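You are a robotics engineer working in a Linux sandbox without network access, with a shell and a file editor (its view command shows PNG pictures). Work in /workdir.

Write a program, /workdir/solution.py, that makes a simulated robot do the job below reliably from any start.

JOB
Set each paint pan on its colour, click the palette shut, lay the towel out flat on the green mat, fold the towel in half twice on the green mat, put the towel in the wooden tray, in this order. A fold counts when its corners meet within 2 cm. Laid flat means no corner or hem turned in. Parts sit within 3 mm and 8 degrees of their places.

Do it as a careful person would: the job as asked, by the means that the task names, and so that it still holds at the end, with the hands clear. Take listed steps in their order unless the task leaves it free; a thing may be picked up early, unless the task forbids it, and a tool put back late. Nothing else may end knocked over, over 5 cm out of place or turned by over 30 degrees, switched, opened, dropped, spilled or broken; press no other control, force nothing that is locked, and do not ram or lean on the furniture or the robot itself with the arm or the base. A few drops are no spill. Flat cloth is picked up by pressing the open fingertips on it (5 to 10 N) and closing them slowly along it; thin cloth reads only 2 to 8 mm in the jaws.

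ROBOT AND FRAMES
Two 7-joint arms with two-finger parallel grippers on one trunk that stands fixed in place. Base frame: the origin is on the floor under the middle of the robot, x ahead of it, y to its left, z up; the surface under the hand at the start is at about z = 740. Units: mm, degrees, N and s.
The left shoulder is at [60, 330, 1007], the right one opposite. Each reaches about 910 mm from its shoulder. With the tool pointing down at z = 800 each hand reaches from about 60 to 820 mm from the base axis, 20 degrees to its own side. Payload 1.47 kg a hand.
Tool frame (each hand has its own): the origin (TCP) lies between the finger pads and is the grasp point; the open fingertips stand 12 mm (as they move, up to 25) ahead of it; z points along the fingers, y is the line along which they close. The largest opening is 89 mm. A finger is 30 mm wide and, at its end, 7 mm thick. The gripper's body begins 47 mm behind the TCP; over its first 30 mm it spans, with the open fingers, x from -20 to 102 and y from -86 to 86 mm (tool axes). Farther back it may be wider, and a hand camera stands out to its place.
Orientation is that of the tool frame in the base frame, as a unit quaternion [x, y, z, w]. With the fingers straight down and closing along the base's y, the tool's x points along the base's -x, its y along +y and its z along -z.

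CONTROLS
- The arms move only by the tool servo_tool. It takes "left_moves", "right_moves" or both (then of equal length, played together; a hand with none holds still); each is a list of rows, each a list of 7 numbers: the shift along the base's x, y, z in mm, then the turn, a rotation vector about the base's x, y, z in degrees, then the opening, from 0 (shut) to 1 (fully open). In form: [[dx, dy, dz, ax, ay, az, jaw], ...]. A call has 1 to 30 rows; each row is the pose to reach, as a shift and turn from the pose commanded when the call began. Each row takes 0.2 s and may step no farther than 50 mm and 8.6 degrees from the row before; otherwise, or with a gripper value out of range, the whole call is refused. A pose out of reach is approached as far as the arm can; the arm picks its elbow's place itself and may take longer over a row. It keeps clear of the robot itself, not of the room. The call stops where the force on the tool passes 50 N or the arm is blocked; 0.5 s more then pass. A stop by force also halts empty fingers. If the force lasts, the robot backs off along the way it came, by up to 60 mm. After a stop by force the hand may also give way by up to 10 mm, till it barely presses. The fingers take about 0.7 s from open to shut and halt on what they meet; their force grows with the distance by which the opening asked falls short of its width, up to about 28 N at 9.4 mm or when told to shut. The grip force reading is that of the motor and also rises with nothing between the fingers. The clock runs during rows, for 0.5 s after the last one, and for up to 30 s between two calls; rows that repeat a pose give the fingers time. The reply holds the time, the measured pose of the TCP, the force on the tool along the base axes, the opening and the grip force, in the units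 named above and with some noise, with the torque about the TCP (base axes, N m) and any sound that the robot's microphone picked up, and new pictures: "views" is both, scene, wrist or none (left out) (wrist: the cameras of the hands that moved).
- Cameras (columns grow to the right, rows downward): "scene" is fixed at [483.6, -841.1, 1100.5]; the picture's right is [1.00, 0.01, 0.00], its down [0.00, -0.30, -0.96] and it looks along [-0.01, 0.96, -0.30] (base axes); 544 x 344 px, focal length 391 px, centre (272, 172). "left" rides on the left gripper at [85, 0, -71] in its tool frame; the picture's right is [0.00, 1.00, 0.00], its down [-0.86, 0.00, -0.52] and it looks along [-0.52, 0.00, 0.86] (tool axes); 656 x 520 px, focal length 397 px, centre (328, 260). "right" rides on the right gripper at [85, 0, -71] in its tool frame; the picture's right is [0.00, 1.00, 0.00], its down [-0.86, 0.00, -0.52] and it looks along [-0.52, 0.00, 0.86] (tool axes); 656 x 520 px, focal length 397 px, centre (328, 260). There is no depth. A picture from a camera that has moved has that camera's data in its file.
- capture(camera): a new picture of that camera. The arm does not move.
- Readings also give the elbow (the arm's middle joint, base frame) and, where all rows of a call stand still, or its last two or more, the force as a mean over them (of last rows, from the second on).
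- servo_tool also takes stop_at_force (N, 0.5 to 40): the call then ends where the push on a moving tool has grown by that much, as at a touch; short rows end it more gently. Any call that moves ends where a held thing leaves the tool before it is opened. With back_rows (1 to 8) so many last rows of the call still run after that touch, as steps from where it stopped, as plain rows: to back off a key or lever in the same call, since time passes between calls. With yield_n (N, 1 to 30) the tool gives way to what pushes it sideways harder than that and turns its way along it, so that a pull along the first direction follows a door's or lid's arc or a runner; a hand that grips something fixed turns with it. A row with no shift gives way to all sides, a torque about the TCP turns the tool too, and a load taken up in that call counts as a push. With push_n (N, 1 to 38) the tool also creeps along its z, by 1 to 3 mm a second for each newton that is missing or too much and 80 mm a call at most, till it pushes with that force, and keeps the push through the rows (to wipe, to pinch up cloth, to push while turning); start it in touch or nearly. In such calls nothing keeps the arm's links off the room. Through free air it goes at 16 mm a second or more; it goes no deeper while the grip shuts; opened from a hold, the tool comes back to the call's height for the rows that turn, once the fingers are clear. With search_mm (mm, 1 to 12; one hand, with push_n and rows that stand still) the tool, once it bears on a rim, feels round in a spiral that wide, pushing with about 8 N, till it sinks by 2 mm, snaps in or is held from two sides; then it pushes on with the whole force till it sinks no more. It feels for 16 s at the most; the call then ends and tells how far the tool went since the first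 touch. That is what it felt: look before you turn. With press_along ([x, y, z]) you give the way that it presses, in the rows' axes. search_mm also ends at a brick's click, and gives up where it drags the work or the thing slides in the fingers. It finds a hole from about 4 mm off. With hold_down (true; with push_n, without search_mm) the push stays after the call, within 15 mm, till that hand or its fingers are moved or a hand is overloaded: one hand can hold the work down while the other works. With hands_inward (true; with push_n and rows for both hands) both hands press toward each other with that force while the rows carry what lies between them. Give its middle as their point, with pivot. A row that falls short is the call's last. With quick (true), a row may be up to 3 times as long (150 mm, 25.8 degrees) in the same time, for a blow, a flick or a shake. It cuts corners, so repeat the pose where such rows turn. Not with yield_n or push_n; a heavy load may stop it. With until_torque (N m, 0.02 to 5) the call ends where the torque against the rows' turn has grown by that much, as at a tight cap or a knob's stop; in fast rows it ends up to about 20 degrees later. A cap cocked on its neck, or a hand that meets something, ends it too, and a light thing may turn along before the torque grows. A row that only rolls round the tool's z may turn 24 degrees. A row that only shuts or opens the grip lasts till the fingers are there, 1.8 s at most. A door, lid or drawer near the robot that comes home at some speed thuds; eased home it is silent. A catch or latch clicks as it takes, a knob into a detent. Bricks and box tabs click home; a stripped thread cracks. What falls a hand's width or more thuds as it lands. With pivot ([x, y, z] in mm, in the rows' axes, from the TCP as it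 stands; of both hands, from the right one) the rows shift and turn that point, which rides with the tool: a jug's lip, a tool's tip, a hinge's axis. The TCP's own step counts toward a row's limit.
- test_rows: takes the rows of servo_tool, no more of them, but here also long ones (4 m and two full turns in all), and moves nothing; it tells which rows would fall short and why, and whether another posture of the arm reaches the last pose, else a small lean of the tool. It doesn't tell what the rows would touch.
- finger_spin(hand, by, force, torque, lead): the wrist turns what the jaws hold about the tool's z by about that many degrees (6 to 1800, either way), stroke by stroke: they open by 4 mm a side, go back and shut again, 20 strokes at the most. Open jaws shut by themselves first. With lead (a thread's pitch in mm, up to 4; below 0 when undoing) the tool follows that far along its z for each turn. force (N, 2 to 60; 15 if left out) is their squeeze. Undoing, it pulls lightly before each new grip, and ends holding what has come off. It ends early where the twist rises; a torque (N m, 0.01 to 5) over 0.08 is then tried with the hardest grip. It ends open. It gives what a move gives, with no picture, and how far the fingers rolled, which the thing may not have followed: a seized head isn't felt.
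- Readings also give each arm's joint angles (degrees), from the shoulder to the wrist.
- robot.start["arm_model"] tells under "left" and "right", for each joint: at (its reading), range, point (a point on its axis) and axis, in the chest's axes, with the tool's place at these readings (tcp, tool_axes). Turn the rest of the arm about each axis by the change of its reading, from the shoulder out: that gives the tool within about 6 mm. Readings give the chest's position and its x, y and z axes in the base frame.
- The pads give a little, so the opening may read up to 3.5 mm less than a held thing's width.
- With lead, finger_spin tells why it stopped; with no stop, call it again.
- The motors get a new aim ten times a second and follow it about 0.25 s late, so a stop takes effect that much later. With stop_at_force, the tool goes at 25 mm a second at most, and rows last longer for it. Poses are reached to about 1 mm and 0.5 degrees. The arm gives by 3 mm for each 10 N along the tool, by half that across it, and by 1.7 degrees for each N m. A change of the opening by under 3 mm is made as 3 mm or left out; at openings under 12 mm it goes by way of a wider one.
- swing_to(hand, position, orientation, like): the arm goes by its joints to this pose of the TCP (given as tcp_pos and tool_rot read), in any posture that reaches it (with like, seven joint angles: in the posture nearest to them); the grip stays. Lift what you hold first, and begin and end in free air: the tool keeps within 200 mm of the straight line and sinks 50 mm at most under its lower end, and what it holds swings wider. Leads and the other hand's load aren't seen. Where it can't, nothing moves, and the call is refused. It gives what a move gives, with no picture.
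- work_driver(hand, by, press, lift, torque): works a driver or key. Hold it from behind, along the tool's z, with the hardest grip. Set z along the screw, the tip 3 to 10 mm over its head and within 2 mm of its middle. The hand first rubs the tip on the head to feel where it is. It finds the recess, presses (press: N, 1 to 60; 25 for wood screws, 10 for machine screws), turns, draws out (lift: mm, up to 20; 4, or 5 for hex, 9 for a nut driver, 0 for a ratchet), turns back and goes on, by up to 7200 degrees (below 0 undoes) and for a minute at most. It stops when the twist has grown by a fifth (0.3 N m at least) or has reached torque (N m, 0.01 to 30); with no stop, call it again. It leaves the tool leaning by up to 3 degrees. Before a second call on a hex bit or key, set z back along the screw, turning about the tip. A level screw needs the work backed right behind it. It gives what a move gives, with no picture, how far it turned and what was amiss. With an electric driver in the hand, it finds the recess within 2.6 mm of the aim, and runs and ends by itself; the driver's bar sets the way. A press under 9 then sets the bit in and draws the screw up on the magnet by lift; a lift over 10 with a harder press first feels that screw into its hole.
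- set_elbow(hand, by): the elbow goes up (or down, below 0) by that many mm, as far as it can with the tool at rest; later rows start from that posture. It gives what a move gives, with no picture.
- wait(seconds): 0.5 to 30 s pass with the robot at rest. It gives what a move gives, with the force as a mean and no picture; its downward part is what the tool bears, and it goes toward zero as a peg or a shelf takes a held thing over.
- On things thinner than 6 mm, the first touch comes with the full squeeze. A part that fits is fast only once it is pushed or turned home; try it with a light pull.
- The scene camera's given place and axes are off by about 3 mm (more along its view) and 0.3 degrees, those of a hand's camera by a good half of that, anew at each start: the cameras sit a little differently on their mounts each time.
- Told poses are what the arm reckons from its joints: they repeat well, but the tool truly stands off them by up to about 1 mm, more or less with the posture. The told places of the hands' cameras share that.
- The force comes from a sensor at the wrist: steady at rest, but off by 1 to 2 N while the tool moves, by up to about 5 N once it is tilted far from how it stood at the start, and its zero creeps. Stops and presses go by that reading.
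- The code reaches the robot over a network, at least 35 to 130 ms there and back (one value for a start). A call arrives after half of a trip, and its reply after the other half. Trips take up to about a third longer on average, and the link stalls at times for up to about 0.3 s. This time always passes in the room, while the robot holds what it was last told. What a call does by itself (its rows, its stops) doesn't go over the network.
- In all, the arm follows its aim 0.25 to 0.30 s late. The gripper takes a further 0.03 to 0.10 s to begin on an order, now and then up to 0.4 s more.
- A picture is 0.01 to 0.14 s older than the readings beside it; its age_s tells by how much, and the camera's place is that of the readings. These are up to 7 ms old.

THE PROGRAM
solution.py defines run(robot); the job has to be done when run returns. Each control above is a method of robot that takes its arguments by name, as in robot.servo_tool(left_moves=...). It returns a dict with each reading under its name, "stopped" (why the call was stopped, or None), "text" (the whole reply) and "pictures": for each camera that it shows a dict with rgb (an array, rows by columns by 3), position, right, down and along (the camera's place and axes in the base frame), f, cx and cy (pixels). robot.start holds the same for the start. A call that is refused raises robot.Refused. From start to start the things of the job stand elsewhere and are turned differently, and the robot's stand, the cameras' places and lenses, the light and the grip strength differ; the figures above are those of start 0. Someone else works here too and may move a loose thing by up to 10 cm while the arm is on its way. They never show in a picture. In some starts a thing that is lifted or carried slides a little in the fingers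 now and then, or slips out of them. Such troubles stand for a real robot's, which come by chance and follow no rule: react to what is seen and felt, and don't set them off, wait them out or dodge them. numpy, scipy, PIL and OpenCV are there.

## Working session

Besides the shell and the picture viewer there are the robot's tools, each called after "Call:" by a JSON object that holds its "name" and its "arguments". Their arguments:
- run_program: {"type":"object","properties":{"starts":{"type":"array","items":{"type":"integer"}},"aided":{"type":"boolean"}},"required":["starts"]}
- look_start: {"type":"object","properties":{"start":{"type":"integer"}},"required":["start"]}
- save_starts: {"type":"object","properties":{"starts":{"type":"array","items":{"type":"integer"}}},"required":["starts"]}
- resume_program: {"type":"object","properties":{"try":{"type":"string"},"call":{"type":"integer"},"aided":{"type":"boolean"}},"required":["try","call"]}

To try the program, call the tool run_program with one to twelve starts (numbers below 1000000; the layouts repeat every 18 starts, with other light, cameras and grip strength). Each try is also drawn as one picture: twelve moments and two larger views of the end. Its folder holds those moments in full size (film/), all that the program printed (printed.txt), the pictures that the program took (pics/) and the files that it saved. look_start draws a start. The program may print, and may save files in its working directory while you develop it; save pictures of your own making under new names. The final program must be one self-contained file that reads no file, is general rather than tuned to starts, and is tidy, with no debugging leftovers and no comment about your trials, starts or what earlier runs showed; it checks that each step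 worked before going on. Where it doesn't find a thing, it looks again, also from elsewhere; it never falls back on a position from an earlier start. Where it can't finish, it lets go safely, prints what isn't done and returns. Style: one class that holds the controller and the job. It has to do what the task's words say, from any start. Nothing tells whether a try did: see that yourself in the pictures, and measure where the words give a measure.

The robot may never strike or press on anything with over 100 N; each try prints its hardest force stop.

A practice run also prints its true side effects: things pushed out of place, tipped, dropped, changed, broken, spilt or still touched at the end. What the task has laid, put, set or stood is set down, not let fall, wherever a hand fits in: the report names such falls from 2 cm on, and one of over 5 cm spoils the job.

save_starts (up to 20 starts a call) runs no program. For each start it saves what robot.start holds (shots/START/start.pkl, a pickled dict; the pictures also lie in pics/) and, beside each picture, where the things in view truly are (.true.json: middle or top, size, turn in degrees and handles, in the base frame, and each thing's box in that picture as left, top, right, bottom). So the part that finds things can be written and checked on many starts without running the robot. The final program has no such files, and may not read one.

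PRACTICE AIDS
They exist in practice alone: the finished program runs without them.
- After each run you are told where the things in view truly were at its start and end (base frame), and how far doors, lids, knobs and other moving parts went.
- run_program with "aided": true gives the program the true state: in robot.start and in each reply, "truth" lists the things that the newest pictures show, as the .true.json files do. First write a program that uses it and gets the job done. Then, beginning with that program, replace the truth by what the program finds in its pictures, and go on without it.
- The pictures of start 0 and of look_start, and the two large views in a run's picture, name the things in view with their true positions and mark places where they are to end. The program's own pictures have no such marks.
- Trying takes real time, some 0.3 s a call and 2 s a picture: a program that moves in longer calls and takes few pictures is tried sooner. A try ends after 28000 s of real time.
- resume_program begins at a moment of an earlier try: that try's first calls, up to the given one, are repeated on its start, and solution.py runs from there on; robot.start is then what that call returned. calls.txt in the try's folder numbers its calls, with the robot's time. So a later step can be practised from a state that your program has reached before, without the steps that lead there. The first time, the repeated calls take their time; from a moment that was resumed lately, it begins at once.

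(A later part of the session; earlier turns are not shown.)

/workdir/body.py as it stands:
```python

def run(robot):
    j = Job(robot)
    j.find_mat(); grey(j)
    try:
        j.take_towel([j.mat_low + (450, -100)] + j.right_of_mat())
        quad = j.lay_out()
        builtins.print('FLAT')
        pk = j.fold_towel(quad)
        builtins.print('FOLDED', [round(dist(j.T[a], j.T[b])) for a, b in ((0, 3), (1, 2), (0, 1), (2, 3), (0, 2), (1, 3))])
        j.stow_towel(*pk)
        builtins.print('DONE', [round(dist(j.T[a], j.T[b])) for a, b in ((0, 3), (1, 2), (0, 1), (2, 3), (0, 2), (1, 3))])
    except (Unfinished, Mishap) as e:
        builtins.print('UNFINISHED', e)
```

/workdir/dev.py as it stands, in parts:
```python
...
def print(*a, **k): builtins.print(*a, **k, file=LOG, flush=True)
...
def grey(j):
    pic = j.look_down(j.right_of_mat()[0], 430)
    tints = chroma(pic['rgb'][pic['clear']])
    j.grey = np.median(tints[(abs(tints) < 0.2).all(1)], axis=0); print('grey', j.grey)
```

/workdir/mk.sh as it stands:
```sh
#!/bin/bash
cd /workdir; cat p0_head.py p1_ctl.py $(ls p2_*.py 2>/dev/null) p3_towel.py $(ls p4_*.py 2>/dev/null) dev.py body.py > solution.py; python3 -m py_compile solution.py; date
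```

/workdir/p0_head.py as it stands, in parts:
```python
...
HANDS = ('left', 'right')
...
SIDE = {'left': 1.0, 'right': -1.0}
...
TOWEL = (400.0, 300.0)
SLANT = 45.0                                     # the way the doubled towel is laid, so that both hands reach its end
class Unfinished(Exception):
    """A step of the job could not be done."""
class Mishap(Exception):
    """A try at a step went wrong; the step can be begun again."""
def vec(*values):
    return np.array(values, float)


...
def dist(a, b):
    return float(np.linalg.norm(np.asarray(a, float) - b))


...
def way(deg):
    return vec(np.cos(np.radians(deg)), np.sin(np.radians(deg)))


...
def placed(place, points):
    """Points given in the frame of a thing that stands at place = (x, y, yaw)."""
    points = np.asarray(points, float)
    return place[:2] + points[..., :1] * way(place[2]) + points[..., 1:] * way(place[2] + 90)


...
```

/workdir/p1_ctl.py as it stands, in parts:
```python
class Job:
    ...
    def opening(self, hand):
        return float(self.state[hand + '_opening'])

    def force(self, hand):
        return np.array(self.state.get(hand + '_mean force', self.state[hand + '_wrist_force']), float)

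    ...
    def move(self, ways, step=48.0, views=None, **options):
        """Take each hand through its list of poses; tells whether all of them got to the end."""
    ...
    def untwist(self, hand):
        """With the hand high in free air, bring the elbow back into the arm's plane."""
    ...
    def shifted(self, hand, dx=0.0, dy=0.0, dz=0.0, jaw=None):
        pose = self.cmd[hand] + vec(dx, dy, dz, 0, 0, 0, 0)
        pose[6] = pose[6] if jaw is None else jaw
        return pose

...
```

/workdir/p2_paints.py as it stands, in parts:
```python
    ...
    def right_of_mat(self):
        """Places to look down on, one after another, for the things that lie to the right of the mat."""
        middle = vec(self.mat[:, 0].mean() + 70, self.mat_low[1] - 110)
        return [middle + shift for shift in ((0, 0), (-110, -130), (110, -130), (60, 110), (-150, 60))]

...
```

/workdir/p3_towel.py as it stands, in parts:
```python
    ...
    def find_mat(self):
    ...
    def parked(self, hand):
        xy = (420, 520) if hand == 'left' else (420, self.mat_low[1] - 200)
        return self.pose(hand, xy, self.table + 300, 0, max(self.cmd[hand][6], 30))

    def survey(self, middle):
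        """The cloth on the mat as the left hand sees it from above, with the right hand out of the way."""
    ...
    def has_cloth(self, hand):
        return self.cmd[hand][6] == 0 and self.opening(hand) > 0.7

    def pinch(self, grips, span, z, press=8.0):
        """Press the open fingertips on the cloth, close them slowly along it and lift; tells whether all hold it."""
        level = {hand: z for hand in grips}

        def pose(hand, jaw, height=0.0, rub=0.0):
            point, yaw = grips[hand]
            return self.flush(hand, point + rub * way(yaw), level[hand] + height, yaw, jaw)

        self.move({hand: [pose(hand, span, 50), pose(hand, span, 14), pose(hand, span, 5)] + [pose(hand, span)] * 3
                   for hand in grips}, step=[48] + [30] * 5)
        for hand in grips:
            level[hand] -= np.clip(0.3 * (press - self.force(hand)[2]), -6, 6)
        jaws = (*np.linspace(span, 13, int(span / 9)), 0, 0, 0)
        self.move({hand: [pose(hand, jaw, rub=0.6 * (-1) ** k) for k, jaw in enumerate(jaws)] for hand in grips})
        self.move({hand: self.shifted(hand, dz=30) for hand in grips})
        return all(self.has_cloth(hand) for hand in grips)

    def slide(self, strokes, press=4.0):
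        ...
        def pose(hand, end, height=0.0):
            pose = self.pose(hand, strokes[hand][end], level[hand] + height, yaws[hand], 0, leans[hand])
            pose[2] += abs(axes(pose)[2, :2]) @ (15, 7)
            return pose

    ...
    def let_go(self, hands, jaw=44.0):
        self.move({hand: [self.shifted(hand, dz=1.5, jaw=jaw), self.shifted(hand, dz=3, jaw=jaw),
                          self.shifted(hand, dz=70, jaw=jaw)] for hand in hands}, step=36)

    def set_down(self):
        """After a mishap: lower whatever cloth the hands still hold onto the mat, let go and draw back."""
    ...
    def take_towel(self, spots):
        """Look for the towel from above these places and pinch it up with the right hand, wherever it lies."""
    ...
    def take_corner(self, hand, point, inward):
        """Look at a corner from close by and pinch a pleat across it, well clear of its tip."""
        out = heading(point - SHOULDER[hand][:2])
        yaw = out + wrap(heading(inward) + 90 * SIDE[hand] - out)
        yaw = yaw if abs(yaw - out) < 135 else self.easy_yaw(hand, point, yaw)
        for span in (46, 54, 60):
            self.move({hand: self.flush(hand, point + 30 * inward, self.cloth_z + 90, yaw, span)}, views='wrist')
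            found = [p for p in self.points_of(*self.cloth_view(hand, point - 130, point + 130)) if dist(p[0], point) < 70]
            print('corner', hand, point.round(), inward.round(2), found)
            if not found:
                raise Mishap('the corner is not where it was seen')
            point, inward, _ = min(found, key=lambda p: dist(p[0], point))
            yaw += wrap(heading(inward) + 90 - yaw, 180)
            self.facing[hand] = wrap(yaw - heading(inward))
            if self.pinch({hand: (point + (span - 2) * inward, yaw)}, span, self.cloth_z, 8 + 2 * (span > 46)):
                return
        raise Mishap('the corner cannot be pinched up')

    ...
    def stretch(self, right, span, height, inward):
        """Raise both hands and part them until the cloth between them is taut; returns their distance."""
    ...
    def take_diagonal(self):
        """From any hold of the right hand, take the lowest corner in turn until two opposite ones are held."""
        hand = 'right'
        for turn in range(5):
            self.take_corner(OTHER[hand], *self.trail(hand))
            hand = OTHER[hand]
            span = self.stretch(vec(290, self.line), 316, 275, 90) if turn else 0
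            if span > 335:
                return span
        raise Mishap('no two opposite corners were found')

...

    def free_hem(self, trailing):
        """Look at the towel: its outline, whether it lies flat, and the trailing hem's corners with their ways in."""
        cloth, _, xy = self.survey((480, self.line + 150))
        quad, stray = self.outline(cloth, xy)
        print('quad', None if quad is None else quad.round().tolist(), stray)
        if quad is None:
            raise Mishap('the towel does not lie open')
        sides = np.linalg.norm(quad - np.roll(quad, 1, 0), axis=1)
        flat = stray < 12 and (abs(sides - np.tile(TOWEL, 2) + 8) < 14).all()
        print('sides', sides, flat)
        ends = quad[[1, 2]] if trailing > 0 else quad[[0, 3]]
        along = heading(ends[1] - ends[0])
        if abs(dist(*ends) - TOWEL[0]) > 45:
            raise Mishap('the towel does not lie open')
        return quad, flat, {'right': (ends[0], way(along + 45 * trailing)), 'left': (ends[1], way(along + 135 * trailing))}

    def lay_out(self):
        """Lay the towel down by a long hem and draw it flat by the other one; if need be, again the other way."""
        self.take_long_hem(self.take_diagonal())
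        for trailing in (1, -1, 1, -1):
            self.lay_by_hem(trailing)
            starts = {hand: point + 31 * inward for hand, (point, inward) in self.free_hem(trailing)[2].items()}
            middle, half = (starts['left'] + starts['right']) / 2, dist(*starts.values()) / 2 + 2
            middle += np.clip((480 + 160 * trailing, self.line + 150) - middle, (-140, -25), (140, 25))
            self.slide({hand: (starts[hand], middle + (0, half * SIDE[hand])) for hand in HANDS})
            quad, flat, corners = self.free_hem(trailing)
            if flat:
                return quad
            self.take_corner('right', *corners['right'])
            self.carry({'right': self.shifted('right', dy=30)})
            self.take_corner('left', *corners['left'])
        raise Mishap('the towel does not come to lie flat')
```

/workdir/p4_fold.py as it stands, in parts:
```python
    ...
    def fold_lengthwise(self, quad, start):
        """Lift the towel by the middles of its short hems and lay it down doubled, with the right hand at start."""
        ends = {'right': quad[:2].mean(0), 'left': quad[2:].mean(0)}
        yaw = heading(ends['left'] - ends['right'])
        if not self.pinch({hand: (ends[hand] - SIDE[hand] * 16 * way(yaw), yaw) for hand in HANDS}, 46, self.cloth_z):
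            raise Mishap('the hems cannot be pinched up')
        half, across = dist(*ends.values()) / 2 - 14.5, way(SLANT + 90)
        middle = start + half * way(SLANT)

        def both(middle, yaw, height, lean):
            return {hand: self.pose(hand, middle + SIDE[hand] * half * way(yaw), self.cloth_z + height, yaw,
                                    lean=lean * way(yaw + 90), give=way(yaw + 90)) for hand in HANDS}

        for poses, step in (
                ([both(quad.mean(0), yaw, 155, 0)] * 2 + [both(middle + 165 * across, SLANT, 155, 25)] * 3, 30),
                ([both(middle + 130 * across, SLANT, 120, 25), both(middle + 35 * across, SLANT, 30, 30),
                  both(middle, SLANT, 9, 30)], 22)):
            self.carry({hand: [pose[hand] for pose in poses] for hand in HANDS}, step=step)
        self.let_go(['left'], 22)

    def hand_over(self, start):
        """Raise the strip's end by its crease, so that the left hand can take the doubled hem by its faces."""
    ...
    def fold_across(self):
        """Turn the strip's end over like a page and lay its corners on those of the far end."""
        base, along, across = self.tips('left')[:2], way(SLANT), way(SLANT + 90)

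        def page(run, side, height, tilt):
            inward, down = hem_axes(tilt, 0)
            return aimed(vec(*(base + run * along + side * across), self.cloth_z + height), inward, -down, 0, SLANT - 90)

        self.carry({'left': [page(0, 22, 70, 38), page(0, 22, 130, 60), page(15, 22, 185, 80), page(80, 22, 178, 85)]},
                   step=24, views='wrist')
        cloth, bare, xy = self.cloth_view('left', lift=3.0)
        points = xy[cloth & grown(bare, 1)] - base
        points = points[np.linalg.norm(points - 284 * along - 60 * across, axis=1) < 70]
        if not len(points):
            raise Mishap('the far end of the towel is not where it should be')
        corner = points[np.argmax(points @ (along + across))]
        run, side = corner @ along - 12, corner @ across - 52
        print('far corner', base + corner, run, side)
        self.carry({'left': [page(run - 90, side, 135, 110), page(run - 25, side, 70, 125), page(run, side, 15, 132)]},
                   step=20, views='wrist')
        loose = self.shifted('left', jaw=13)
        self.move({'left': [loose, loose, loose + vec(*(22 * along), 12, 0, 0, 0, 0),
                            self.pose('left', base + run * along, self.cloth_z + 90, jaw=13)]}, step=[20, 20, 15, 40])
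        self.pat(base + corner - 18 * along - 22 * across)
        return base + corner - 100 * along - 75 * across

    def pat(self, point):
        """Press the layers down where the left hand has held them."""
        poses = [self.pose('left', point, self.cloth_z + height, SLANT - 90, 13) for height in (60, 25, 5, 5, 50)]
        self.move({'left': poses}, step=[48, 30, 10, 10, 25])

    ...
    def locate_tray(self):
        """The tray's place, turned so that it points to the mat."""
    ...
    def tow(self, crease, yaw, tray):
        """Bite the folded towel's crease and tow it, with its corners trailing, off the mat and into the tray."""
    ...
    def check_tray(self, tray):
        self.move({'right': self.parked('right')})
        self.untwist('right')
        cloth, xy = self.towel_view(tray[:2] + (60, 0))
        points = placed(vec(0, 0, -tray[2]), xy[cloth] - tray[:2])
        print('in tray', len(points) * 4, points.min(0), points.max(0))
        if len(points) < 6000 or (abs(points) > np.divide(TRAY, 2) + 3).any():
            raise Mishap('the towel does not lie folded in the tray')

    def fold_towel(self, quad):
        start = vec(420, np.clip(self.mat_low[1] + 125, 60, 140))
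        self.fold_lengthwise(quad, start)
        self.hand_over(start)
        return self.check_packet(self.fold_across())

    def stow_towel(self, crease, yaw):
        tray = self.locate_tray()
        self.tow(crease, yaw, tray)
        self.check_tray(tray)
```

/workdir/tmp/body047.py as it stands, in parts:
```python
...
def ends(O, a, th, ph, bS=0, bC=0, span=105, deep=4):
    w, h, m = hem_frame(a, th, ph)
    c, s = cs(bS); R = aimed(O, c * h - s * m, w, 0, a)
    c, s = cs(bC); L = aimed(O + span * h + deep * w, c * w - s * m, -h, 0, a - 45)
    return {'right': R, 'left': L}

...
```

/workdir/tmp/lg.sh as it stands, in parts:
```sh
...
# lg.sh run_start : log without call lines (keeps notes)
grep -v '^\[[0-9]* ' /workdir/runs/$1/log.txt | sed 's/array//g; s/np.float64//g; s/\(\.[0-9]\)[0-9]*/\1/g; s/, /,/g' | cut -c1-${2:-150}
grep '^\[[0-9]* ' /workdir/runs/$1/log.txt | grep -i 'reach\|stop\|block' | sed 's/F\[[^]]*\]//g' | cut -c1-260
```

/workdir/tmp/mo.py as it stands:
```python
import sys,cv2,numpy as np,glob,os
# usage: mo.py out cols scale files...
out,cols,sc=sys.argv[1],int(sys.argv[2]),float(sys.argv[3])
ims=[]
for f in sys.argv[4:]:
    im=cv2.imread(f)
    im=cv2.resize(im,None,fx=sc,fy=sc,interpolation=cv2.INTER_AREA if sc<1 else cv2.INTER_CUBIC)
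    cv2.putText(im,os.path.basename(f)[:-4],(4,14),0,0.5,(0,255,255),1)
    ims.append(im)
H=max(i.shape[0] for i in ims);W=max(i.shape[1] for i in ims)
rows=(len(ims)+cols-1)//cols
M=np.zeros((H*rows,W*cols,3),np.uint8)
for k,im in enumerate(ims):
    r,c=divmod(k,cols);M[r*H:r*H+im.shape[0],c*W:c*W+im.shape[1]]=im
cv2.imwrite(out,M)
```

View /workdir/tmp/m.png

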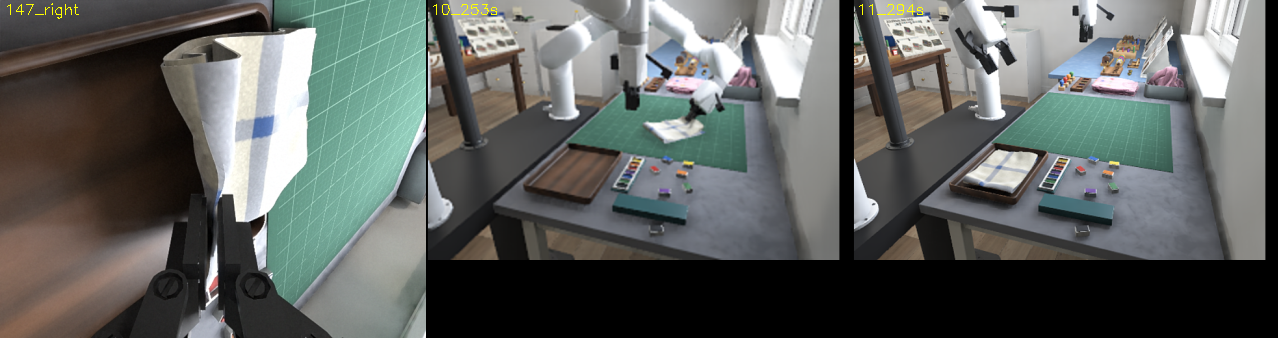

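```bash
cd /workdir && grep -h TOWEL runs/053_start17/log.txt | sed 's/.*\]\] //' | cut -d' ' -f1 | tr '\n' ' '; grep -h '^stretch' runs/053_start17/log.txt | tr '\n' ' ' | cut -c1-600;  grep '^\[\(1[4-9]\|2[0-9]\) ' runs/053_start17/log.txt | cut -c1-110;  python3 - <<'P'
import cv2,numpy as np
ims=[cv2.imread(f'runs/053_start17/{f}.png')[110:520,160:600] for f in ('v15_55','v19_74','v23_92')]
ims[0]=cv2.imread('runs/053_start17/v15_55.png')[90:500,160:600]
cv2.imwrite('tmp/m.png',np.hstack(ims))
P
```

```text
0.26 0.26 0.26 0.11 0.21 0.11 0.2 0.22 0.42 0.56 0.56 0.79 0.97 0.97 0.92 0.84 1.0 1.0 0.91 0.84 1.0 0.46 0.46 0.32 0.25 0.26 0.26 0.23 0.27 stretch 316 -0.35 stretch 332 -0.03 stretch 348 -0.04000000000000001 stretch 364 0.0050000000000000044 stretch 380 0.505 stretch 390 1.08 stretch 270 -0.07999999999999999 stretch 286 0.0050000000000000044 stretch 302 0.675 stretch 270 -0.07999999999999999 stretch 286 -0.065 stretch 302 0.03 stretch 318 2.4299999999999997 stretch 270 0.18 stretch 286 0.085 stretch 302 0.755 
[14 servo t=34.5 +3.0 real 17] r 426.7 375.2 1088.1 26.8 16.5 31.8 5.9 F[0.1,0.1,-0.2] g15 q[52,46,20,42]
[15 servo t=38.4 +3.9 real 23] r 432.6 128.1 826.9 26.6 -0.2 0.1 5.9 F[0.2,0.2,0.0] g15 q[32,34,22,33]
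[16 servo t=41.1 +2.7 real 14] l 479.9 299.9 854.8 4.6 0.1 0.5 46 F[0.1,0.0,0.2] g0 q[11,0,-7,9]
[17 servo t=43.2 +2.1 real 14] l 482.1 280.5 768.9 5.5 -0.1 -0.3 46.9 F[-1.3,-0.9,7.8] g1 q[12,13,-5,9]
[18 servo t=45.5 +2.3 real 19] l 483.1 281 770.6 5.7 0.4 -0.2 5.5 F[-0.2,0.6,8.1] g4 q[12,13,-5,10]
[19 servo t=46.9 +1.4 real 10] l 480.5 280.9 795.7 5.7 0.1 -0.1 2 F[0.0,0.0,-0.2] g28 q[12,8,-5,11]
[20 servo t=49.5 +2.6 real 19] l 431.8 138.2 1166.3 5.6 0.1 -0.1 2 F[-0.1,0.1,-0.2] g28 q[20,-8,6,32] r 432.3 
[21 servo t=51.0 +1.5 real 7] r 432.3 -51.6 1036.4 26.6 -0.2 0.1 88.9 F[-0.2,0.3,0.2] g0 q[15,-2,20,9]
[22 servo t=54.1 +3.1 real 17] l 431.9 138 1276.4 5.6 0.1 -0.1 2 F[-0.1,0.2,-0.2] g28 q[20,4,7,33] r 372.6 -10
[23 servo t=57.2 +3.1 real 15] l 432.2 398 1076.2 5.7 0.1 -0.1 2 F[0.6,-0.1,-0.4] g28 q[9,-20,-16,0]
[24 servo t=59.8 +2.6 real 12] r 424.7 215.1 854.9 4.8 0 -0.1 46.4 F[-0.2,0.2,0.0] g0 q[35,47,32,64]
[25 servo t=61.9 +2.1 real 9] r 422.7 231.9 768.3 7.9 0.2 0.5 46.4 F[-0.9,-0.3,4.4] g0 q[38,56,29,63]
[26 servo t=64.2 +2.3 real 10] r 422.8 231.7 769.5 8.1 0.2 0.1 0 F[-0.1,1.4,5.2] g23 q[38,56,29,63]
[27 servo t=65.2 +1.0 real 5] r 421.7 230.2 795.8 8.1 0 -0.2 0 F[0.0,0.2,0.4] g23 q[38,54,30,62]
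[28 servo t=67.1 +1.9 real 8] r 424.2 216.1 854.5 7.7 0 0 53.7 F[0.0,0.1,-0.1] g0 q[35,48,33,61]
[29 servo t=69.4 +2.3 real 10] r 420.6 224.7 767 -4.1 0 0.5 53.9 F[-0.3,-0.2,4.3] g1 q[38,55,28,74]
```

View /workdir/tmp/m.png

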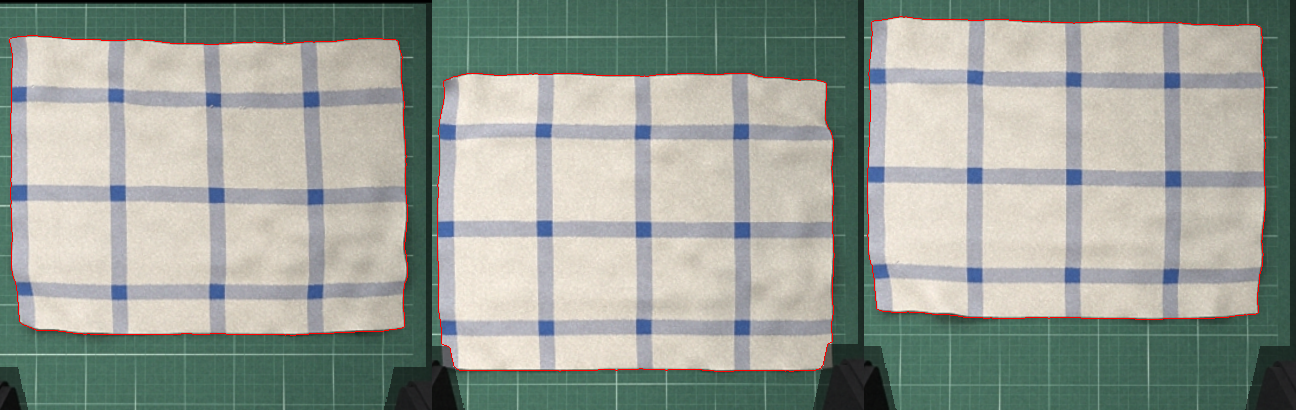

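```bash
cd /workdir && python3 - <<'P'
s=open('p3_towel.py').read()
def rep(a,b):
    global s
    assert s.count(a)==1,(a,s.count(a))
    s=s.replace(a,b)
rep("xy = (420, 520) if hand == 'left'","xy = (420, self.line + 480) if hand == 'left'")
rep("level[hand] -= np.clip(0.3 * (press - self.force(hand)[2]), -6, 6)","level[hand] -= np.clip(0.5 * (press - self.force(hand)[2]), -6, 6)")
rep("""        self.move({hand: self.shifted(hand, dz=30) for hand in grips})
""","""        self.move({hand: self.shifted(hand, dz=30) for hand in grips})
        print('PINCH', span, [(hand, self.opening(hand)) for hand in grips])
""")
rep("""            span = self.stretch(vec(290, self.line), 316, 275, 90) if turn else 0
            if span > 335:
                return span
""","""            if turn > 2 or turn and max(map(self.opening, HANDS)) < 3.7:
                span = self.stretch(vec(290, self.line), 332, 275, 90)
                print('SPAN', span)
                if span > (340 if turn > 2 else 368):
                    return span
""")
rep('''    def free_hem(self, trailing):
        """Look at the towel: its outline, whether it lies flat, and the trailing hem's corners with their ways in."""
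        cloth, _, xy = self.survey((480, self.line + 150))''','''    def free_hem(self, trailing, x):
        """Look at the towel: its corners, how far it is from flat, and the trailing corners with their ways in."""
        cloth, _, xy = self.survey((x, self.line + 150))''')
rep("""        flat = stray < 12 and (abs(sides - np.tile(TOWEL, 2) + 8) < 14).all()
        print('sides', sides, flat)
""","""        stray = max(stray, *abs(sides - np.tile(TOWEL, 2) + 6))
        print('sides', sides, stray)
""")
rep("return quad, flat, {","return quad, stray, {")
rep("for trailing in (1, -1, 1, -1):","for trailing, bound in ((1, 13), (-1, 15), (1, 17), (-1, 17)):")
rep("""            starts = {hand: point + 31 * inward for hand, (point, inward) in self.free_hem(trailing)[2].items()}
""","""            corners = self.free_hem(trailing, 470 - 35 * trailing)[2]
            starts = {hand: point + 31 * inward for hand, (point, inward) in corners.items()}
""")
rep("""            quad, flat, corners = self.free_hem(trailing)
            if flat:""","""            quad, stray, corners = self.free_hem(trailing, 460 + 35 * trailing)
            if stray < bound:""")
open('p3_towel.py','w').write(s)
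s=open('p4_fold.py').read()
rep("""        if not self.pinch({hand: (ends[hand] - SIDE[hand] * 16 * way(yaw), yaw) for hand in HANDS}, 46, self.cloth_z):
            raise Mishap('the hems cannot be pinched up')
""","""        for span in (46, 54, 60):
            if self.pinch({hand: (ends[hand] - SIDE[hand] * 16 * way(yaw), yaw) for hand in HANDS
                           if not self.has_cloth(hand)}, span, self.cloth_z):
                break
        else:
            raise Mishap('the hems cannot be pinched up')
""")
rep("""        self.let_go(['left'], 22)
""","""        self.let_go(['left'], 22)
        self.pat(middle + half * way(SLANT) + 122 * across, 2.5)
""")
rep("run, side = corner @ along - 12, corner @ across - 52","run, side = corner @ along - 20, corner @ across - 49")
rep("self.pat(base + corner - 18 * along - 22 * across)","self.pat(base + corner - 18 * along - 22 * across, 5)")
rep('''    def pat(self, point):
        """Press the layers down where the left hand has held them."""
        poses = [self.pose('left', point, self.cloth_z + height, SLANT - 90, 13) for height in (60, 25, 5, 5, 50)]
''','''    def pat(self, point, thickness):
        """Press corners that stand up down with the left hand's fingertips."""
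        poses = [self.pose('left', point, self.cloth_z + height, SLANT - 90, 13)
                 for height in (60, 25, thickness, thickness, 50)]
''')
rep("""        self.move({'right': self.parked('right')})
        self.untwist('right')
""","""        self.move({'right': self.pose('right', placed(tray, (0, -130)), self.table + 280, tray[2], 30)})
        self.untwist('right')
""")
rep("""    def stow_towel(self, crease, yaw):
        tray = self.locate_tray()
        self.tow(crease, yaw, tray)
        self.check_tray(tray)
""","""    def stow_towel(self, crease, yaw):
        tray = self.locate_tray()
        self.tow(crease, yaw, tray)
        self.check_tray(tray)

    def tidy_towel(self):
        \"\"\"Lay the towel out, fold it and put it away; after a mishap, begin again from wherever it lies.\"\"\"
        spots = [self.mat_low + (450, -100), vec(450, self.line + 130), self.mat_low + (190, -100)]
        for _ in range(6):
            try:
                self.take_towel(spots + self.right_of_mat())
                quad = self.lay_out()
                note('FLAT', self)
                packet = self.fold_towel(quad)
                note('FOLDED', self)
                return self.stow_towel(*packet)
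            except Mishap as mishap:
                note(f'MISHAP {mishap}', self)
                self.set_down()
                spots = [vec(450, self.line + 130), self.mat_low + (190, -100), self.mat_low + (450, -100)]
        raise Unfinished('the towel does not lie folded in the tray')
""")
open('p4_fold.py','w').write(s)
s=open('dev.py').read()
s+='''
def note(text, j):
    T = getattr(j, 'T', None)
    g = [round(dist(T[a], T[b])) for a, b in ((0, 3), (1, 2), (0, 1), (2, 3), (0, 2), (1, 3))] if T is not None else ''
    builtins.print(j.ncall, text, g); print('NOTE', j.ncall, text, g)
'''
open('dev.py','w').write(s)
open('body.py','w').write('''
def run(robot):
    j = Job(robot)
    j.find_mat(); grey(j)
    try:
        j.tidy_towel()
        note('DONE', j)
    except (Unfinished, Mishap) as e:
        builtins.print('UNFINISHED', e)
''')
P
sed -i 's/s\/\\(\\.\[0-9\]\\)\[0-9\]\*/s\/\\(\\.[0-9][0-9]\\)[0-9]*/' tmp/lg.sh; sed -i "s/| grep -i 'reach.*/| grep -i 'out of reach\\\\|stopped\\\\|block' | sed 's\/F\\\\[[^]]*\\\\]\/\/g' | cut -c1-260/" tmp/lg.sh; cat tmp/lg.sh; ./mk.sh
```

```text
#!/bin/bash
# lg.sh run_start : log without call lines (keeps notes)
grep -v '^\[[0-9]* ' /workdir/runs/$1/log.txt | sed 's/array//g; s/np.float64//g; s/\(\.[0-9][0-9]\)[0-9]*/\1/g; s/, /,/g' | cut -c1-${2:-150}
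grep '^\[[0-9]* ' /workdir/runs/$1/log.txt | grep -i 'out of reach\|stopped\|block' | sed 's/F\[[^]]*\]//g' | cut -c1-260
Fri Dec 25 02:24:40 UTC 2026
```

Call:
{"name": "run_program", "arguments": {"starts": [8,14,1,16], "aided": true}}

```text
start 8: the program ran to its end; ended at 805 s after 371 calls; force stops 0; side effects: none; picture: runs/054_start8/film.png
truly, at the start (base frame, mm): pocket palette middle [465.0, -260.0, 745.0], turned -90.0 degrees; paint pan middle [522.0, -208.0, 747.0], turned -89.0 degrees; paint pan middle [529.0, -255.0, 747.0], turned 24.0 degrees; paint pan middle [636.0, -307.0, 747.0], turned -73.0 degrees; paint pan middle [706.0, -352.0, 747.0], turned 116.0 degrees; paint pan middle [577.0, -216.0, 747.0], turned 101.0 degrees; paint pan middle [600.0, -167.0, 747.0], turned -162.0 degrees; paint pan middle [585.0, -324.0, 747.0], turned -102.0 degrees; palette lid middle [568.0, -400.0, 750.0], turned 0.0 degrees; towel middle [759.0, -222.0, 757.0], its own corners [[765.0, -195.0, 741.0], [840.0, -308.0, 742.0], [755.0, -219.0, 781.0], [662.0, -131.0, 743.0]], 26% lying open; green mat top [490.0, 155.0, 742.0], turned 90.0 degrees; cloth tray top [318.0, -300.0, 745.0], turned -90.0 degrees; wooden tray middle [318.0, -300.0, 752.0], turned -90.0 degrees
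truly, at the end (base frame, mm): pocket palette middle [465.0, -260.0, 745.0], turned -90.0 degrees; paint pan middle [522.0, -208.0, 747.0], turned -89.0 degrees; paint pan middle [529.0, -255.0, 747.0], turned 24.0 degrees; paint pan middle [636.0, -307.0, 747.0], turned -73.0 degrees; paint pan middle [706.0, -352.0, 747.0], turned 116.0 degrees; paint pan middle [577.0, -216.0, 747.0], turned 101.0 degrees; paint pan middle [600.0, -167.0, 747.0], turned -162.0 degrees; paint pan middle [585.0, -324.0, 747.0], turned -102.0 degrees; palette lid middle [568.0, -400.0, 750.0], turned 0.0 degrees; towel middle [446.0, 133.0, 754.0], its own corners [[528.0, 252.0, 752.0], [409.0, 14.0, 757.0], [511.0, 20.0, 745.0], [414.0, 214.0, 757.0]], 29% lying open; green mat top [490.0, 155.0, 742.0], turned 90.0 degrees; cloth tray top [318.0, -300.0, 745.0], turned -90.0 degrees; wooden tray middle [318.0, -300.0, 752.0], turned -90.0 degrees; stamp holder middle [325.0, 615.0, 750.0], turned -90.0 degrees; fabric stamp middle [242.0, 515.0, 766.0], turned -76.0 degrees; fabric stamp middle [242.0, 580.0, 766.0], turned -83.0 degrees
68 MISHAP the towel does not lie open [252, 238, 376, 273, 460, 125]
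120 MISHAP no two opposite corners were found [234, 236, 219, 229, 352, 86]
161 MISHAP the towel slipped out [293, 171, 307, 226, 366, 67]
236 MISHAP the corner is not where it was seen [212, 246, 298, 389, 413, 407]
290 MISHAP no two opposite corners were found [148, 181, 273, 259, 202, 317]
339 MISHAP no two opposite corners were found [123, 136, 236, 236, 161, 282]
UNFINISHED the towel does not lie folded in the tray

start 14: the program ran to its end; ended at 672 s after 319 calls; force stops 1, the hardest at 59 N; side effects: none; picture: runs/054_start14/film.png
truly, at the start (base frame, mm): pocket palette middle [518.0, -255.0, 745.0], turned -90.0 degrees; paint pan middle [538.0, -437.0, 747.0], turned -94.0 degrees; paint pan middle [679.0, -160.0, 747.0], turned -93.0 degrees; paint pan middle [651.0, -273.0, 747.0], turned 43.0 degrees; paint pan middle [595.0, -305.0, 747.0], turned -64.0 degrees; paint pan middle [597.0, -245.0, 747.0], turned -77.0 degrees; paint pan middle [629.0, -179.0, 747.0], turned -51.0 degrees; paint pan middle [639.0, -361.0, 747.0], turned 148.0 degrees; palette lid middle [676.0, -438.0, 750.0], turned -176.0 degrees; towel middle [804.0, -269.0, 758.0], its own corners [[811.0, -219.0, 754.0], [871.0, -366.0, 741.0], [807.0, -297.0, 772.0], [712.0, -159.0, 741.0]], 26% lying open; green mat top [540.0, 155.0, 742.0], turned 90.0 degrees; cloth tray top [368.0, -300.0, 745.0], turned -90.0 degrees; wooden tray middle [368.0, -300.0, 752.0], turned -90.0 degrees
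truly, at the end (base frame, mm): pocket palette middle [518.0, -256.0, 745.0], turned -89.0 degrees; paint pan middle [538.0, -437.0, 747.0], turned -94.0 degrees; paint pan middle [679.0, -160.0, 747.0], turned -93.0 degrees; paint pan middle [651.0, -273.0, 747.0], turned 43.0 degrees; paint pan middle [595.0, -305.0, 747.0], turned -64.0 degrees; paint pan middle [597.0, -245.0, 747.0], turned -77.0 degrees; paint pan middle [629.0, -179.0, 747.0], turned -51.0 degrees; paint pan middle [639.0, -361.0, 747.0], turned 148.0 degrees; palette lid middle [676.0, -438.0, 750.0], turned -176.0 degrees; towel middle [437.0, 64.0, 764.0], its own corners [[403.0, 109.0, 743.0], [521.0, 22.0, 743.0], [531.0, 141.0, 743.0], [414.0, 41.0, 756.0]], 20% lying open; green mat top [540.0, 155.0, 742.0], turned 90.0 degrees; cloth tray top [356.0, -263.0, 746.0], turned -80.0 degrees; stamp holder middle [375.0, 615.0, 750.0], turned -90.0 degrees; fabric stamp middle [292.0, 515.0, 766.0], turned -76.0 degrees; folded t-shirt middle [560.0, 612.0, 771.0], turned -89.0 degrees; fabric stamp middle [292.0, 580.0, 766.0], turned -83.0 degrees
130 MISHAP the towel does not come to lie flat [278, 253, 354, 326, 396, 464]
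179 MISHAP no two opposite corners were found [143, 159, 194, 284, 153, 296]
224 MISHAP no corner of the towel came to lie on the mat [102, 55, 270, 258, 248, 281]
251 MISHAP no corner of the towel came to lie on the mat [183, 201, 280, 244, 418, 107]
271 MISHAP the towel slipped out [84, 82, 87, 83, 164, 5]
288 MISHAP no corner of the towel came to lie on the mat [60, 99, 115, 81, 58, 85]
UNFINISHED the towel does not lie folded in the tray

start 1: the program ran to its end; ended at 474 s after 231 calls; force stops 0; side effects: none; picture: runs/054_start1/film.png
truly, at the start (base frame, mm): pocket palette middle [517.0, -116.0, 747.0], turned -96.0 degrees; paint pan middle [602.0, -154.0, 747.0], turned -149.0 degrees; paint pan middle [668.0, -65.0, 747.0], turned -131.0 degrees; paint pan middle [720.0, -211.0, 747.0], turned -93.0 degrees; paint pan middle [567.0, -265.0, 747.0], turned -78.0 degrees; paint pan middle [587.0, -88.0, 747.0], turned -101.0 degrees; paint pan middle [641.0, -228.0, 747.0], turned -9.0 degrees; paint pan middle [656.0, -133.0, 747.0], turned -54.0 degrees; palette lid middle [591.0, -335.0, 750.0], turned 2.0 degrees; towel middle [826.0, -130.0, 758.0], its own corners [[838.0, -93.0, 751.0], [905.0, -207.0, 741.0], [840.0, -149.0, 783.0], [743.0, -10.0, 743.0]], 27% lying open; green mat top [540.0, 255.0, 742.0], turned 90.0 degrees; cloth tray top [368.0, -200.0, 745.0], turned -90.0 degrees; wooden tray middle [368.0, -200.0, 752.0], turned -90.0 degrees
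truly, at the end (base frame, mm): pocket palette middle [519.0, -136.0, 745.0], turned -98.0 degrees; paint pan middle [602.0, -154.0, 747.0], turned -149.0 degrees; paint pan middle [668.0, -65.0, 747.0], turned -131.0 degrees; paint pan middle [720.0, -211.0, 747.0], turned -93.0 degrees; paint pan middle [587.0, -88.0, 747.0], turned -101.0 degrees; paint pan middle [641.0, -228.0, 747.0], turned -9.0 degrees; paint pan middle [656.0, -133.0, 747.0], turned -54.0 degrees; palette lid middle [591.0, -335.0, 750.0], turned 2.0 degrees; towel middle [520.0, 29.0, 773.0], its own corners [[492.0, -4.0, 744.0], [474.0, -13.0, 743.0], [452.0, 120.0, 760.0], [571.0, 63.0, 745.0]], 18% lying open; green mat top [540.0, 255.0, 742.0], turned 90.0 degrees; cloth tray top [368.0, -200.0, 745.0], turned -90.0 degrees; wooden tray middle [368.0, -200.0, 752.0], turned -90.0 degrees
44 MISHAP the towel slipped out [165, 209, 43, 98, 172, 186]
99 MISHAP no two opposite corners were found [31, 127, 287, 307, 305, 297]
149 MISHAP the towel slipped out [43, 150, 257, 225, 233, 260]
160 MISHAP the towel slipped out [60, 161, 234, 91, 132, 175]
179 MISHAP the towel slipped out [247, 135, 39, 90, 163, 223]
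205 MISHAP the corner is not where it was seen [111, 171, 66, 142, 154, 139]
UNFINISHED the towel does not lie folded in the tray

start 16: the program ran to its end; ended at 314 s after 140 calls; force stops 0; side effects: none; picture: runs/054_start16/film.png
truly, at the start (base frame, mm): pocket palette middle [461.0, -192.0, 745.0], turned -88.0 degrees; paint pan middle [552.0, -199.0, 747.0], turned -153.0 degrees; paint pan middle [580.0, -117.0, 747.0], turned -40.0 degrees; paint pan middle [722.0, -397.0, 747.0], turned 93.0 degrees; paint pan middle [647.0, -419.0, 747.0], turned -114.0 degrees; paint pan middle [549.0, -263.0, 747.0], turned -59.0 degrees; paint pan middle [514.0, -417.0, 747.0], turned -165.0 degrees; paint pan middle [605.0, -165.0, 747.0], turned 72.0 degrees; palette lid middle [537.0, -342.0, 750.0], turned -2.0 degrees; towel middle [774.0, -226.0, 757.0], its own corners [[791.0, -170.0, 746.0], [833.0, -316.0, 741.0], [748.0, -306.0, 747.0], [696.0, -107.0, 741.0]], 28% lying open; green mat top [490.0, 205.0, 742.0], turned 90.0 degrees; cloth tray top [318.0, -250.0, 745.0], turned -90.0 degrees; wooden tray middle [318.0, -250.0, 752.0], turned -90.0 degrees
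truly, at the end (base frame, mm): pocket palette middle [461.0, -192.0, 745.0], turned -88.0 degrees; paint pan middle [552.0, -199.0, 747.0], turned -153.0 degrees; paint pan middle [580.0, -117.0, 747.0], turned -40.0 degrees; paint pan middle [722.0, -397.0, 747.0], turned 93.0 degrees; paint pan middle [647.0, -419.0, 747.0], turned -114.0 degrees; paint pan middle [549.0, -263.0, 747.0], turned -59.0 degrees; paint pan middle [514.0, -417.0, 747.0], turned -165.0 degrees; paint pan middle [605.0, -165.0, 747.0], turned 72.0 degrees; palette lid middle [537.0, -342.0, 750.0], turned -2.0 degrees; towel middle [431.0, 85.0, 762.0], its own corners [[546.0, 108.0, 743.0], [414.0, 81.0, 743.0], [471.0, 55.0, 743.0], [459.0, 87.0, 743.0]], 21% lying open; green mat top [490.0, 205.0, 742.0], turned 90.0 degrees; cloth tray top [318.0, -250.0, 745.0], turned -90.0 degrees; wooden tray middle [318.0, -250.0, 752.0], turned -90.0 degrees; folded t-shirt middle [509.0, 662.0, 771.0], turned -89.0 degrees; fabric stamp middle [242.0, 565.0, 766.0], turned -76.0 degrees; stamp holder middle [325.0, 665.0, 750.0], turned -90.0 degrees
60 MISHAP no two opposite corners were found [168, 211, 207, 258, 340, 53]
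72 MISHAP the corner is not where it was seen [159, 130, 138, 142, 262, 48]
86 MISHAP the corner is not where it was seen [171, 56, 175, 55, 221, 7]
99 MISHAP the corner is not where it was seen [148, 153, 164, 142, 165, 17]
113 MISHAP the corner is not where it was seen [183, 77, 200, 66, 150, 18]
126 MISHAP the corner is not where it was seen [150, 50, 168, 21, 130, 41]
UNFINISHED the towel does not lie folded in the tray
```

```bash
cd /workdir; for r in 8 14 1 16; do echo "== $r"; grep -v '^\[[0-9]* \|^stretch\|TOWEL\|^aside\|^sides\|^\[(' runs/054_start$r/log.txt | sed -E "s/array//g; s/np.float64//g; s/([0-9])\.[0-9]{3,}/\1/g; s/^tip.*/T/; s/^length /L/; s/^corner (l|r).*\(([0-9]+)\)\)\]$/c\1\2/; s/^corner.*\[\]/c-/; s/^PINCH ([0-9]+) \[\('(.)[a-z]*', ([0-9.]*)\)\]/P\1\2=\3/; s/^heap.*/\nHEAP/; s/^quad.*\]\] /Q/; s/^NOTE ([0-9]+) MISHAP (.{20}).*/!\1 \2/" | tr '\n' ' ' | sed 's/HEAP/\nHEAP/g'; echo; done
```

```text
== 8
grey [-0 -0]  
HEAP P60r=3.5 L300.0 T cl88 P46l=2.6 L444 T cr100 P46r=3.8 L429 T cl96 P46l=2.6 SPAN 355.42 L437 T cr87 P46r=2.9 SPAN 397.72 cr123 P46r=2.9 Qinf !68 the towel does not l  
HEAP P60r=3.5 L344 T cl112 P46l=4.5 L419 T cr68 P46r=1.9 L478 T cl87 P46l=2.6 SPAN 354.4 L415 T cr111 P46r=1.9 SPAN 337.08 L466 T cl85 P46l=2.9 SPAN 329 !120 no two opposite corn  
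HEAP P60r=6.1 L318 T cl101 P46l=2.6 L480.0 T cr90 P46r=3.8 L387 T cl96 P46l=2.6 L480.0 T cr92 P46r=1.3 !161 the towel slipped ou  
HEAP P60r=3.8 L434 T cl133 P46l=3.5 L442 T cr79 P46r=2.6 SPAN 339 L480.0 T T cl94 P46l=5.1 L439 T cr63 P46r=2.6 SPAN 344 cl100 P46l=2.6 Q40 Q34 cr130 P46r=2.6 cl130 P46l=0.0 c- !236 the corner is not wh  
HEAP P60r=3.8 L300.0 T cl121 P46l=2.9 L394 T cr95 P46r=3.2 SPAN 324 L480.0 T T cl107 P46l=7.0 L374 T cr116 P46r=3.2 SPAN 324 L423 T cl84 P46l=3.5 SPAN 328.46 !290 no two opposite corn  
HEAP P60r=6.4 L300.0 T cl102 P46l=3.8 L478 T cr125 P46r=4.5 L393 T cl132 P46l=3.2 L342 T cr95 P46r=4.8 SPAN 324 L406 T cl109 P46l=5.8 SPAN 324 !339 no two opposite corn 
== 14
grey [ 0.         -0]  
HEAP P60r=4.0 L300.0 T cl74 P46l=2.9 L385 T cr97 P46r=2.9 SPAN 324 L451 T cl78 P46l=9.2 L480.0 T cr97 P46r=2.9 SPAN 377.18 cr94 P46r=2.0 Q32 Q8 cr99 P46r=3.3 cl101 P46l=0.0 cl92 P54l=2.9 Q52 Q15 cr103 P46r=2.0 cl90 P46l=2.4 Q32 Q21 cr98 P46r=3.3 cl92 P46l=0.9 Q66 Q18 cr104 P46r=2.9 cl100 P46l=3.5 !130 the towel does not c  
HEAP P60r=3.3 L355 T cl97 P46l=2.9 L381 T cr130 P46r=4.4 L341 T cl103 P46l=3.3 L430 T cr106 P46r=3.5 SPAN 324 L362 T cl128 P46l=3.3 SPAN 324.65 !179 no two opposite corn  
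HEAP P60r=6.4 L300.0 T cl122 P46l=1.1 L422 T T T cr123 P46r=7.7 L368 T cl125 P46l=2.4 L480.0 T T T !224 no corner of the tow  
HEAP P60r=4.0 L300.0 T T cl70 P46l=2.9 L480.0 T T T !251 no corner of the tow  
HEAP P60r=7.7 L303 T T cl94 P46l=2.0 !271 the towel slipped ou  
HEAP P60r=5.9 L311 T T T !288 no corner of the tow 
== 1
grey [ 0 -0]  
HEAP P60r=3.7 L326 T T cl105 P46l=2.5 L346 T cr113 P46r=4.0 L326 T cl113 P46l=4.0 L299 T cr98 P46r=1.9 !44 the towel slipped ou  
HEAP P60r=9.3 L325 T T cl133 P46l=4.3 L345 T cr110 P46r=3.1 L330 T cl81 P46l=2.5 SPAN 324 L449 T cr123 P46r=3.1 SPAN 325 L417 T T cl86 P46l=3.1 SPAN 324 !99 no two opposite corn  
HEAP P60r=5.9 L300.0 T cl60 P46l=3.1 L458 T cr104 P46r=4.3 L433 T cl73 P46l=2.8 L442 T cr114 P46r=3.1 SPAN 324 L427 T cl123 P46l=1.9 !149 the towel slipped ou  
HEAP P60r=8.4 !160 the towel slipped ou  
HEAP P60r=5.9 L480.0 T T T cl126 P46l=3.7 !179 the towel slipped ou  
HEAP P60r=0.0  
HEAP P60r=0.0  
HEAP P60r=3.7 L248 T c- !205 the corner is not wh 
== 16
grey [ 0 -0]  
HEAP P60r=2.9 L361 T cl98 P46l=5.3 L413 T cr96 P46r=1.7 L461 T cl126 P46l=0.0 cl123 P54l=2.9 SPAN 361.48 L431 T cr121 P46r=2.9 SPAN 328 L428 T cl94 P46l=2.9 SPAN 339 !60 no two opposite corn  
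HEAP P60r=7.9 L480.0 T c- !72 the corner is not wh  
HEAP P60r=6.5 L480.0 T c- !86 the corner is not wh  
HEAP P60r=11.5 L480.0 T c- !99 the corner is not wh  
HEAP P60r=5.5 L480.0 T c- !113 the corner is not wh  
HEAP P60r=7.7 L480.0 T c- !126 the corner is not wh 
```

```bash
cd /workdir && python3 tmp/mo.py tmp/m.png 8 0.28 $(python3 - <<'P'
import glob,cv2
for r,a,b in (('054_start16',0,24),('054_start1',0,16)):
    print(*[f for f in sorted(glob.glob(f'runs/{r}/v*.png'))[a:b]])
P
)
```

```text
(no output)
```

View /workdir/tmp/m.png

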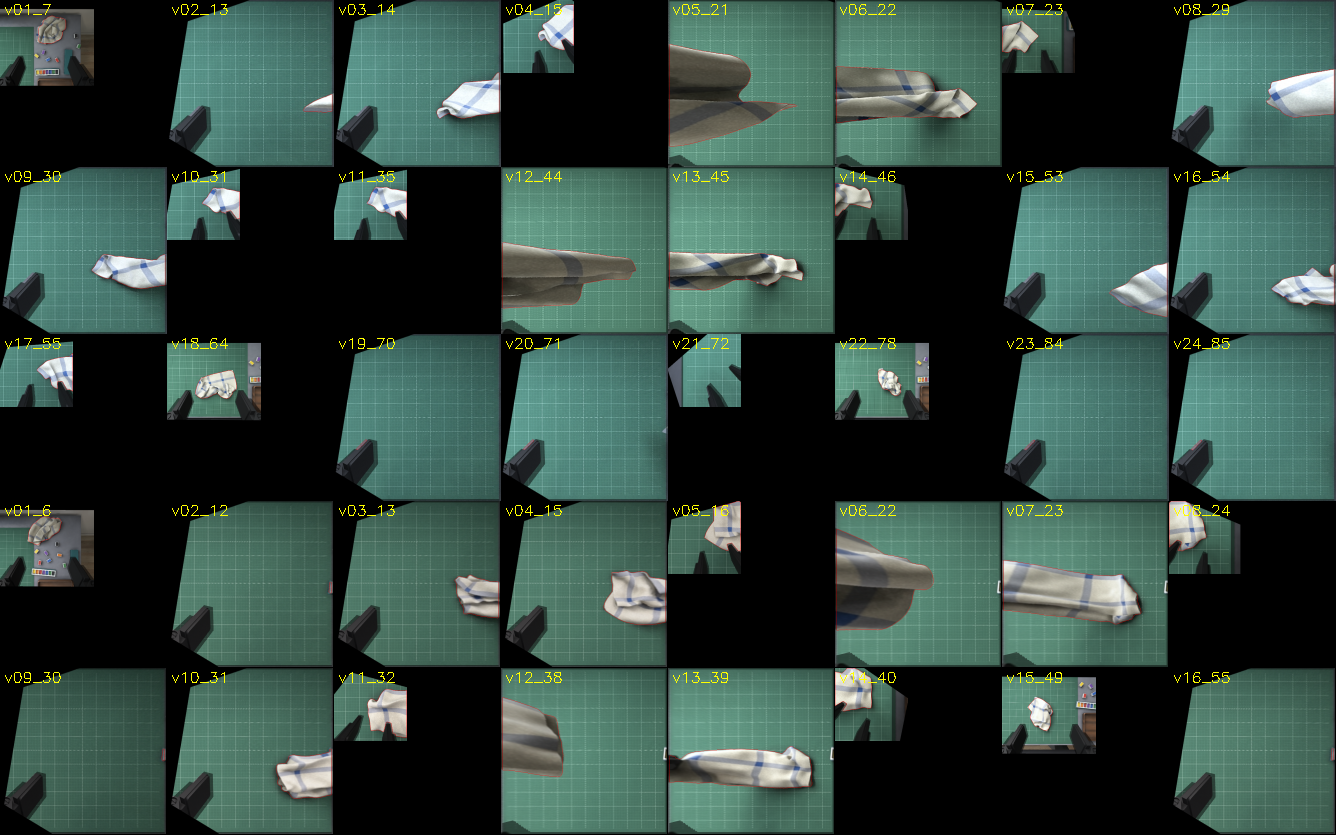

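```bash
cd /workdir && ls runs/054_start8/v*.png | head -22 | xargs -n1 basename | tr '\n' ' '; tmp/lg.sh 054_start8 | sed -n '1,/NOTE/p' | tail -12;  tmp/lg.sh 054_start14 | sed -n '1,/NOTE/p' | grep -B1 -A1 '^quad' | grep -v '^--'; python3 tmp/mo.py tmp/m.png 5 0.45 $(python3 - <<'P'
import glob,cv2
def big(r,lo,hi): return [f for f in sorted(glob.glob(f'runs/{r}/v*.png')) if lo<=int(f.split('_')[-1][:-4])<=hi and cv2.imread(f).shape[0]>500]
print(*big('054_start8',40,68)[-5:], *big('054_start14',50,130)[-10:])
P
)
```

```text
v01_6.png v02_12.png v03_13.png v04_14.png v05_20.png v06_21.png v07_22.png v08_28.png v09_29.png v100_326.png v101_333.png v102_334.png v103_335.png v10_30.png v11_39.png v12_40.png v13_41.png v14_51.png v15_51.png v16_54.png v17_55.png v18_67.png     TOWEL [[576,435,757],[392,130,753],[613,-20,743],[405,276,743]] 0.58 762.0 [234,267,356,362,457,147]
corner right [388. 131.] [0.97 0.24] [(([388.02,132.61]),([0.98,0.19]),(123.02))]
PINCH 46 [('right',2.9)]
stretch 270 0.07
stretch 286 0.0
stretch 302 -0.02
stretch 318 0.14
stretch 334 0.67
    TOWEL [[288,378,753],[307,2,753],[545,-3,744],[305,127,743]] 0.51 771.0 [252,238,376,273,460,125]
quad [[116.0,247.0],[390.0,-122.0],[571.0,12.0],[297.0,382.0]] inf
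sides [225.41 460.51 225.41 460.51 ] inf
NOTE 68 MISHAP the towel does not lie open [252,238,376,273,460,125]
    TOWEL [[556,324,743],[540,-21,750],[302,-17,744],[313,292,743]] 0.75 774.0 [245,238,345,309,425,387]
quad [[289.0,-20.0],[545.0,-35.0],[555.0,337.0],[292.0,318.0]] 32.38
sides [338.29 256.57  372.04 263.98] 55.70
    TOWEL [[656,349,743],[655,-5,748],[363,2,744],[380,295,743]] 0.88 767.0 [281,292,354,293,454,407]
quad [[359.0,-8.0],[658.0,-15.0],[660.0,355.0],[371.0,340.0]] 8.30
sides [347.99 298.61 369.71 289.64] 46.00
    TOWEL [[686,300,746],[636,1,747],[423,-10,745],[432,343,743]] 0.73 776.0 [258,213,303,353,407,398]
quad [[418.0,-15.0],[686.0,-26.0],[669.0,333.0],[430.0,352.0]] 52.06
sides [367.65 267.45   359.56 240.52] 53.47
    TOWEL [[593,329,743],[593,3,747],[303,-10,744],[305,352,743]] 0.91 759.0 [289,290,326,362,446,453]
quad [[301.0,-17.0],[605.0,-13.0],[588.0,346.0],[299.0,355.0]] 15.75
sides [371.16 303.34 359.96 288.90 ] 34.03
    TOWEL [[541,349,744],[539,-14,747],[308,-14,758],[299,299,743]] 0.77 774.0 [247,231,363,313,432,394]
quad [[289.0,-19.0],[550.0,-29.0],[543.0,338.0],[278.0,338.0]] 32.50
sides [357.56 260.99 367.47 265.32] 36.43
    TOWEL [[659,357,743],[647,0,748],[361,3,748],[382,328,743]] 0.88 772.0 [279,286,357,326,463,422]
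quad [[355.0,-5.0],[651.0,-10.0],[658.0,365.0],[364.0,352.0]] 21.50
sides [356.88 296.28 375.05 294.87 ] 37.11
    TOWEL [[657,353,743],[621,9,743],[430,-31,748],[413,350,743]] 0.78 777.0 [244,195,346,381,446,399]
quad [[427.0,-38.0],[695.0,-19.0],[651.0,341.0],[394.0,345.0]] 66.32
sides [384.53 268.78 363.33 256.90] 66.32
    TOWEL [[600,325,743],[591,-15,747],[303,-18,745],[319,367,743]] 0.92 764.0 [284,288,340,385,454,469]
quad [[302.0,-24.0],[605.0,-33.0],[598.0,326.0],[310.0,366.0]] 18.27
sides [390.70   302.61 358.52 290.63 ] 35.47
```

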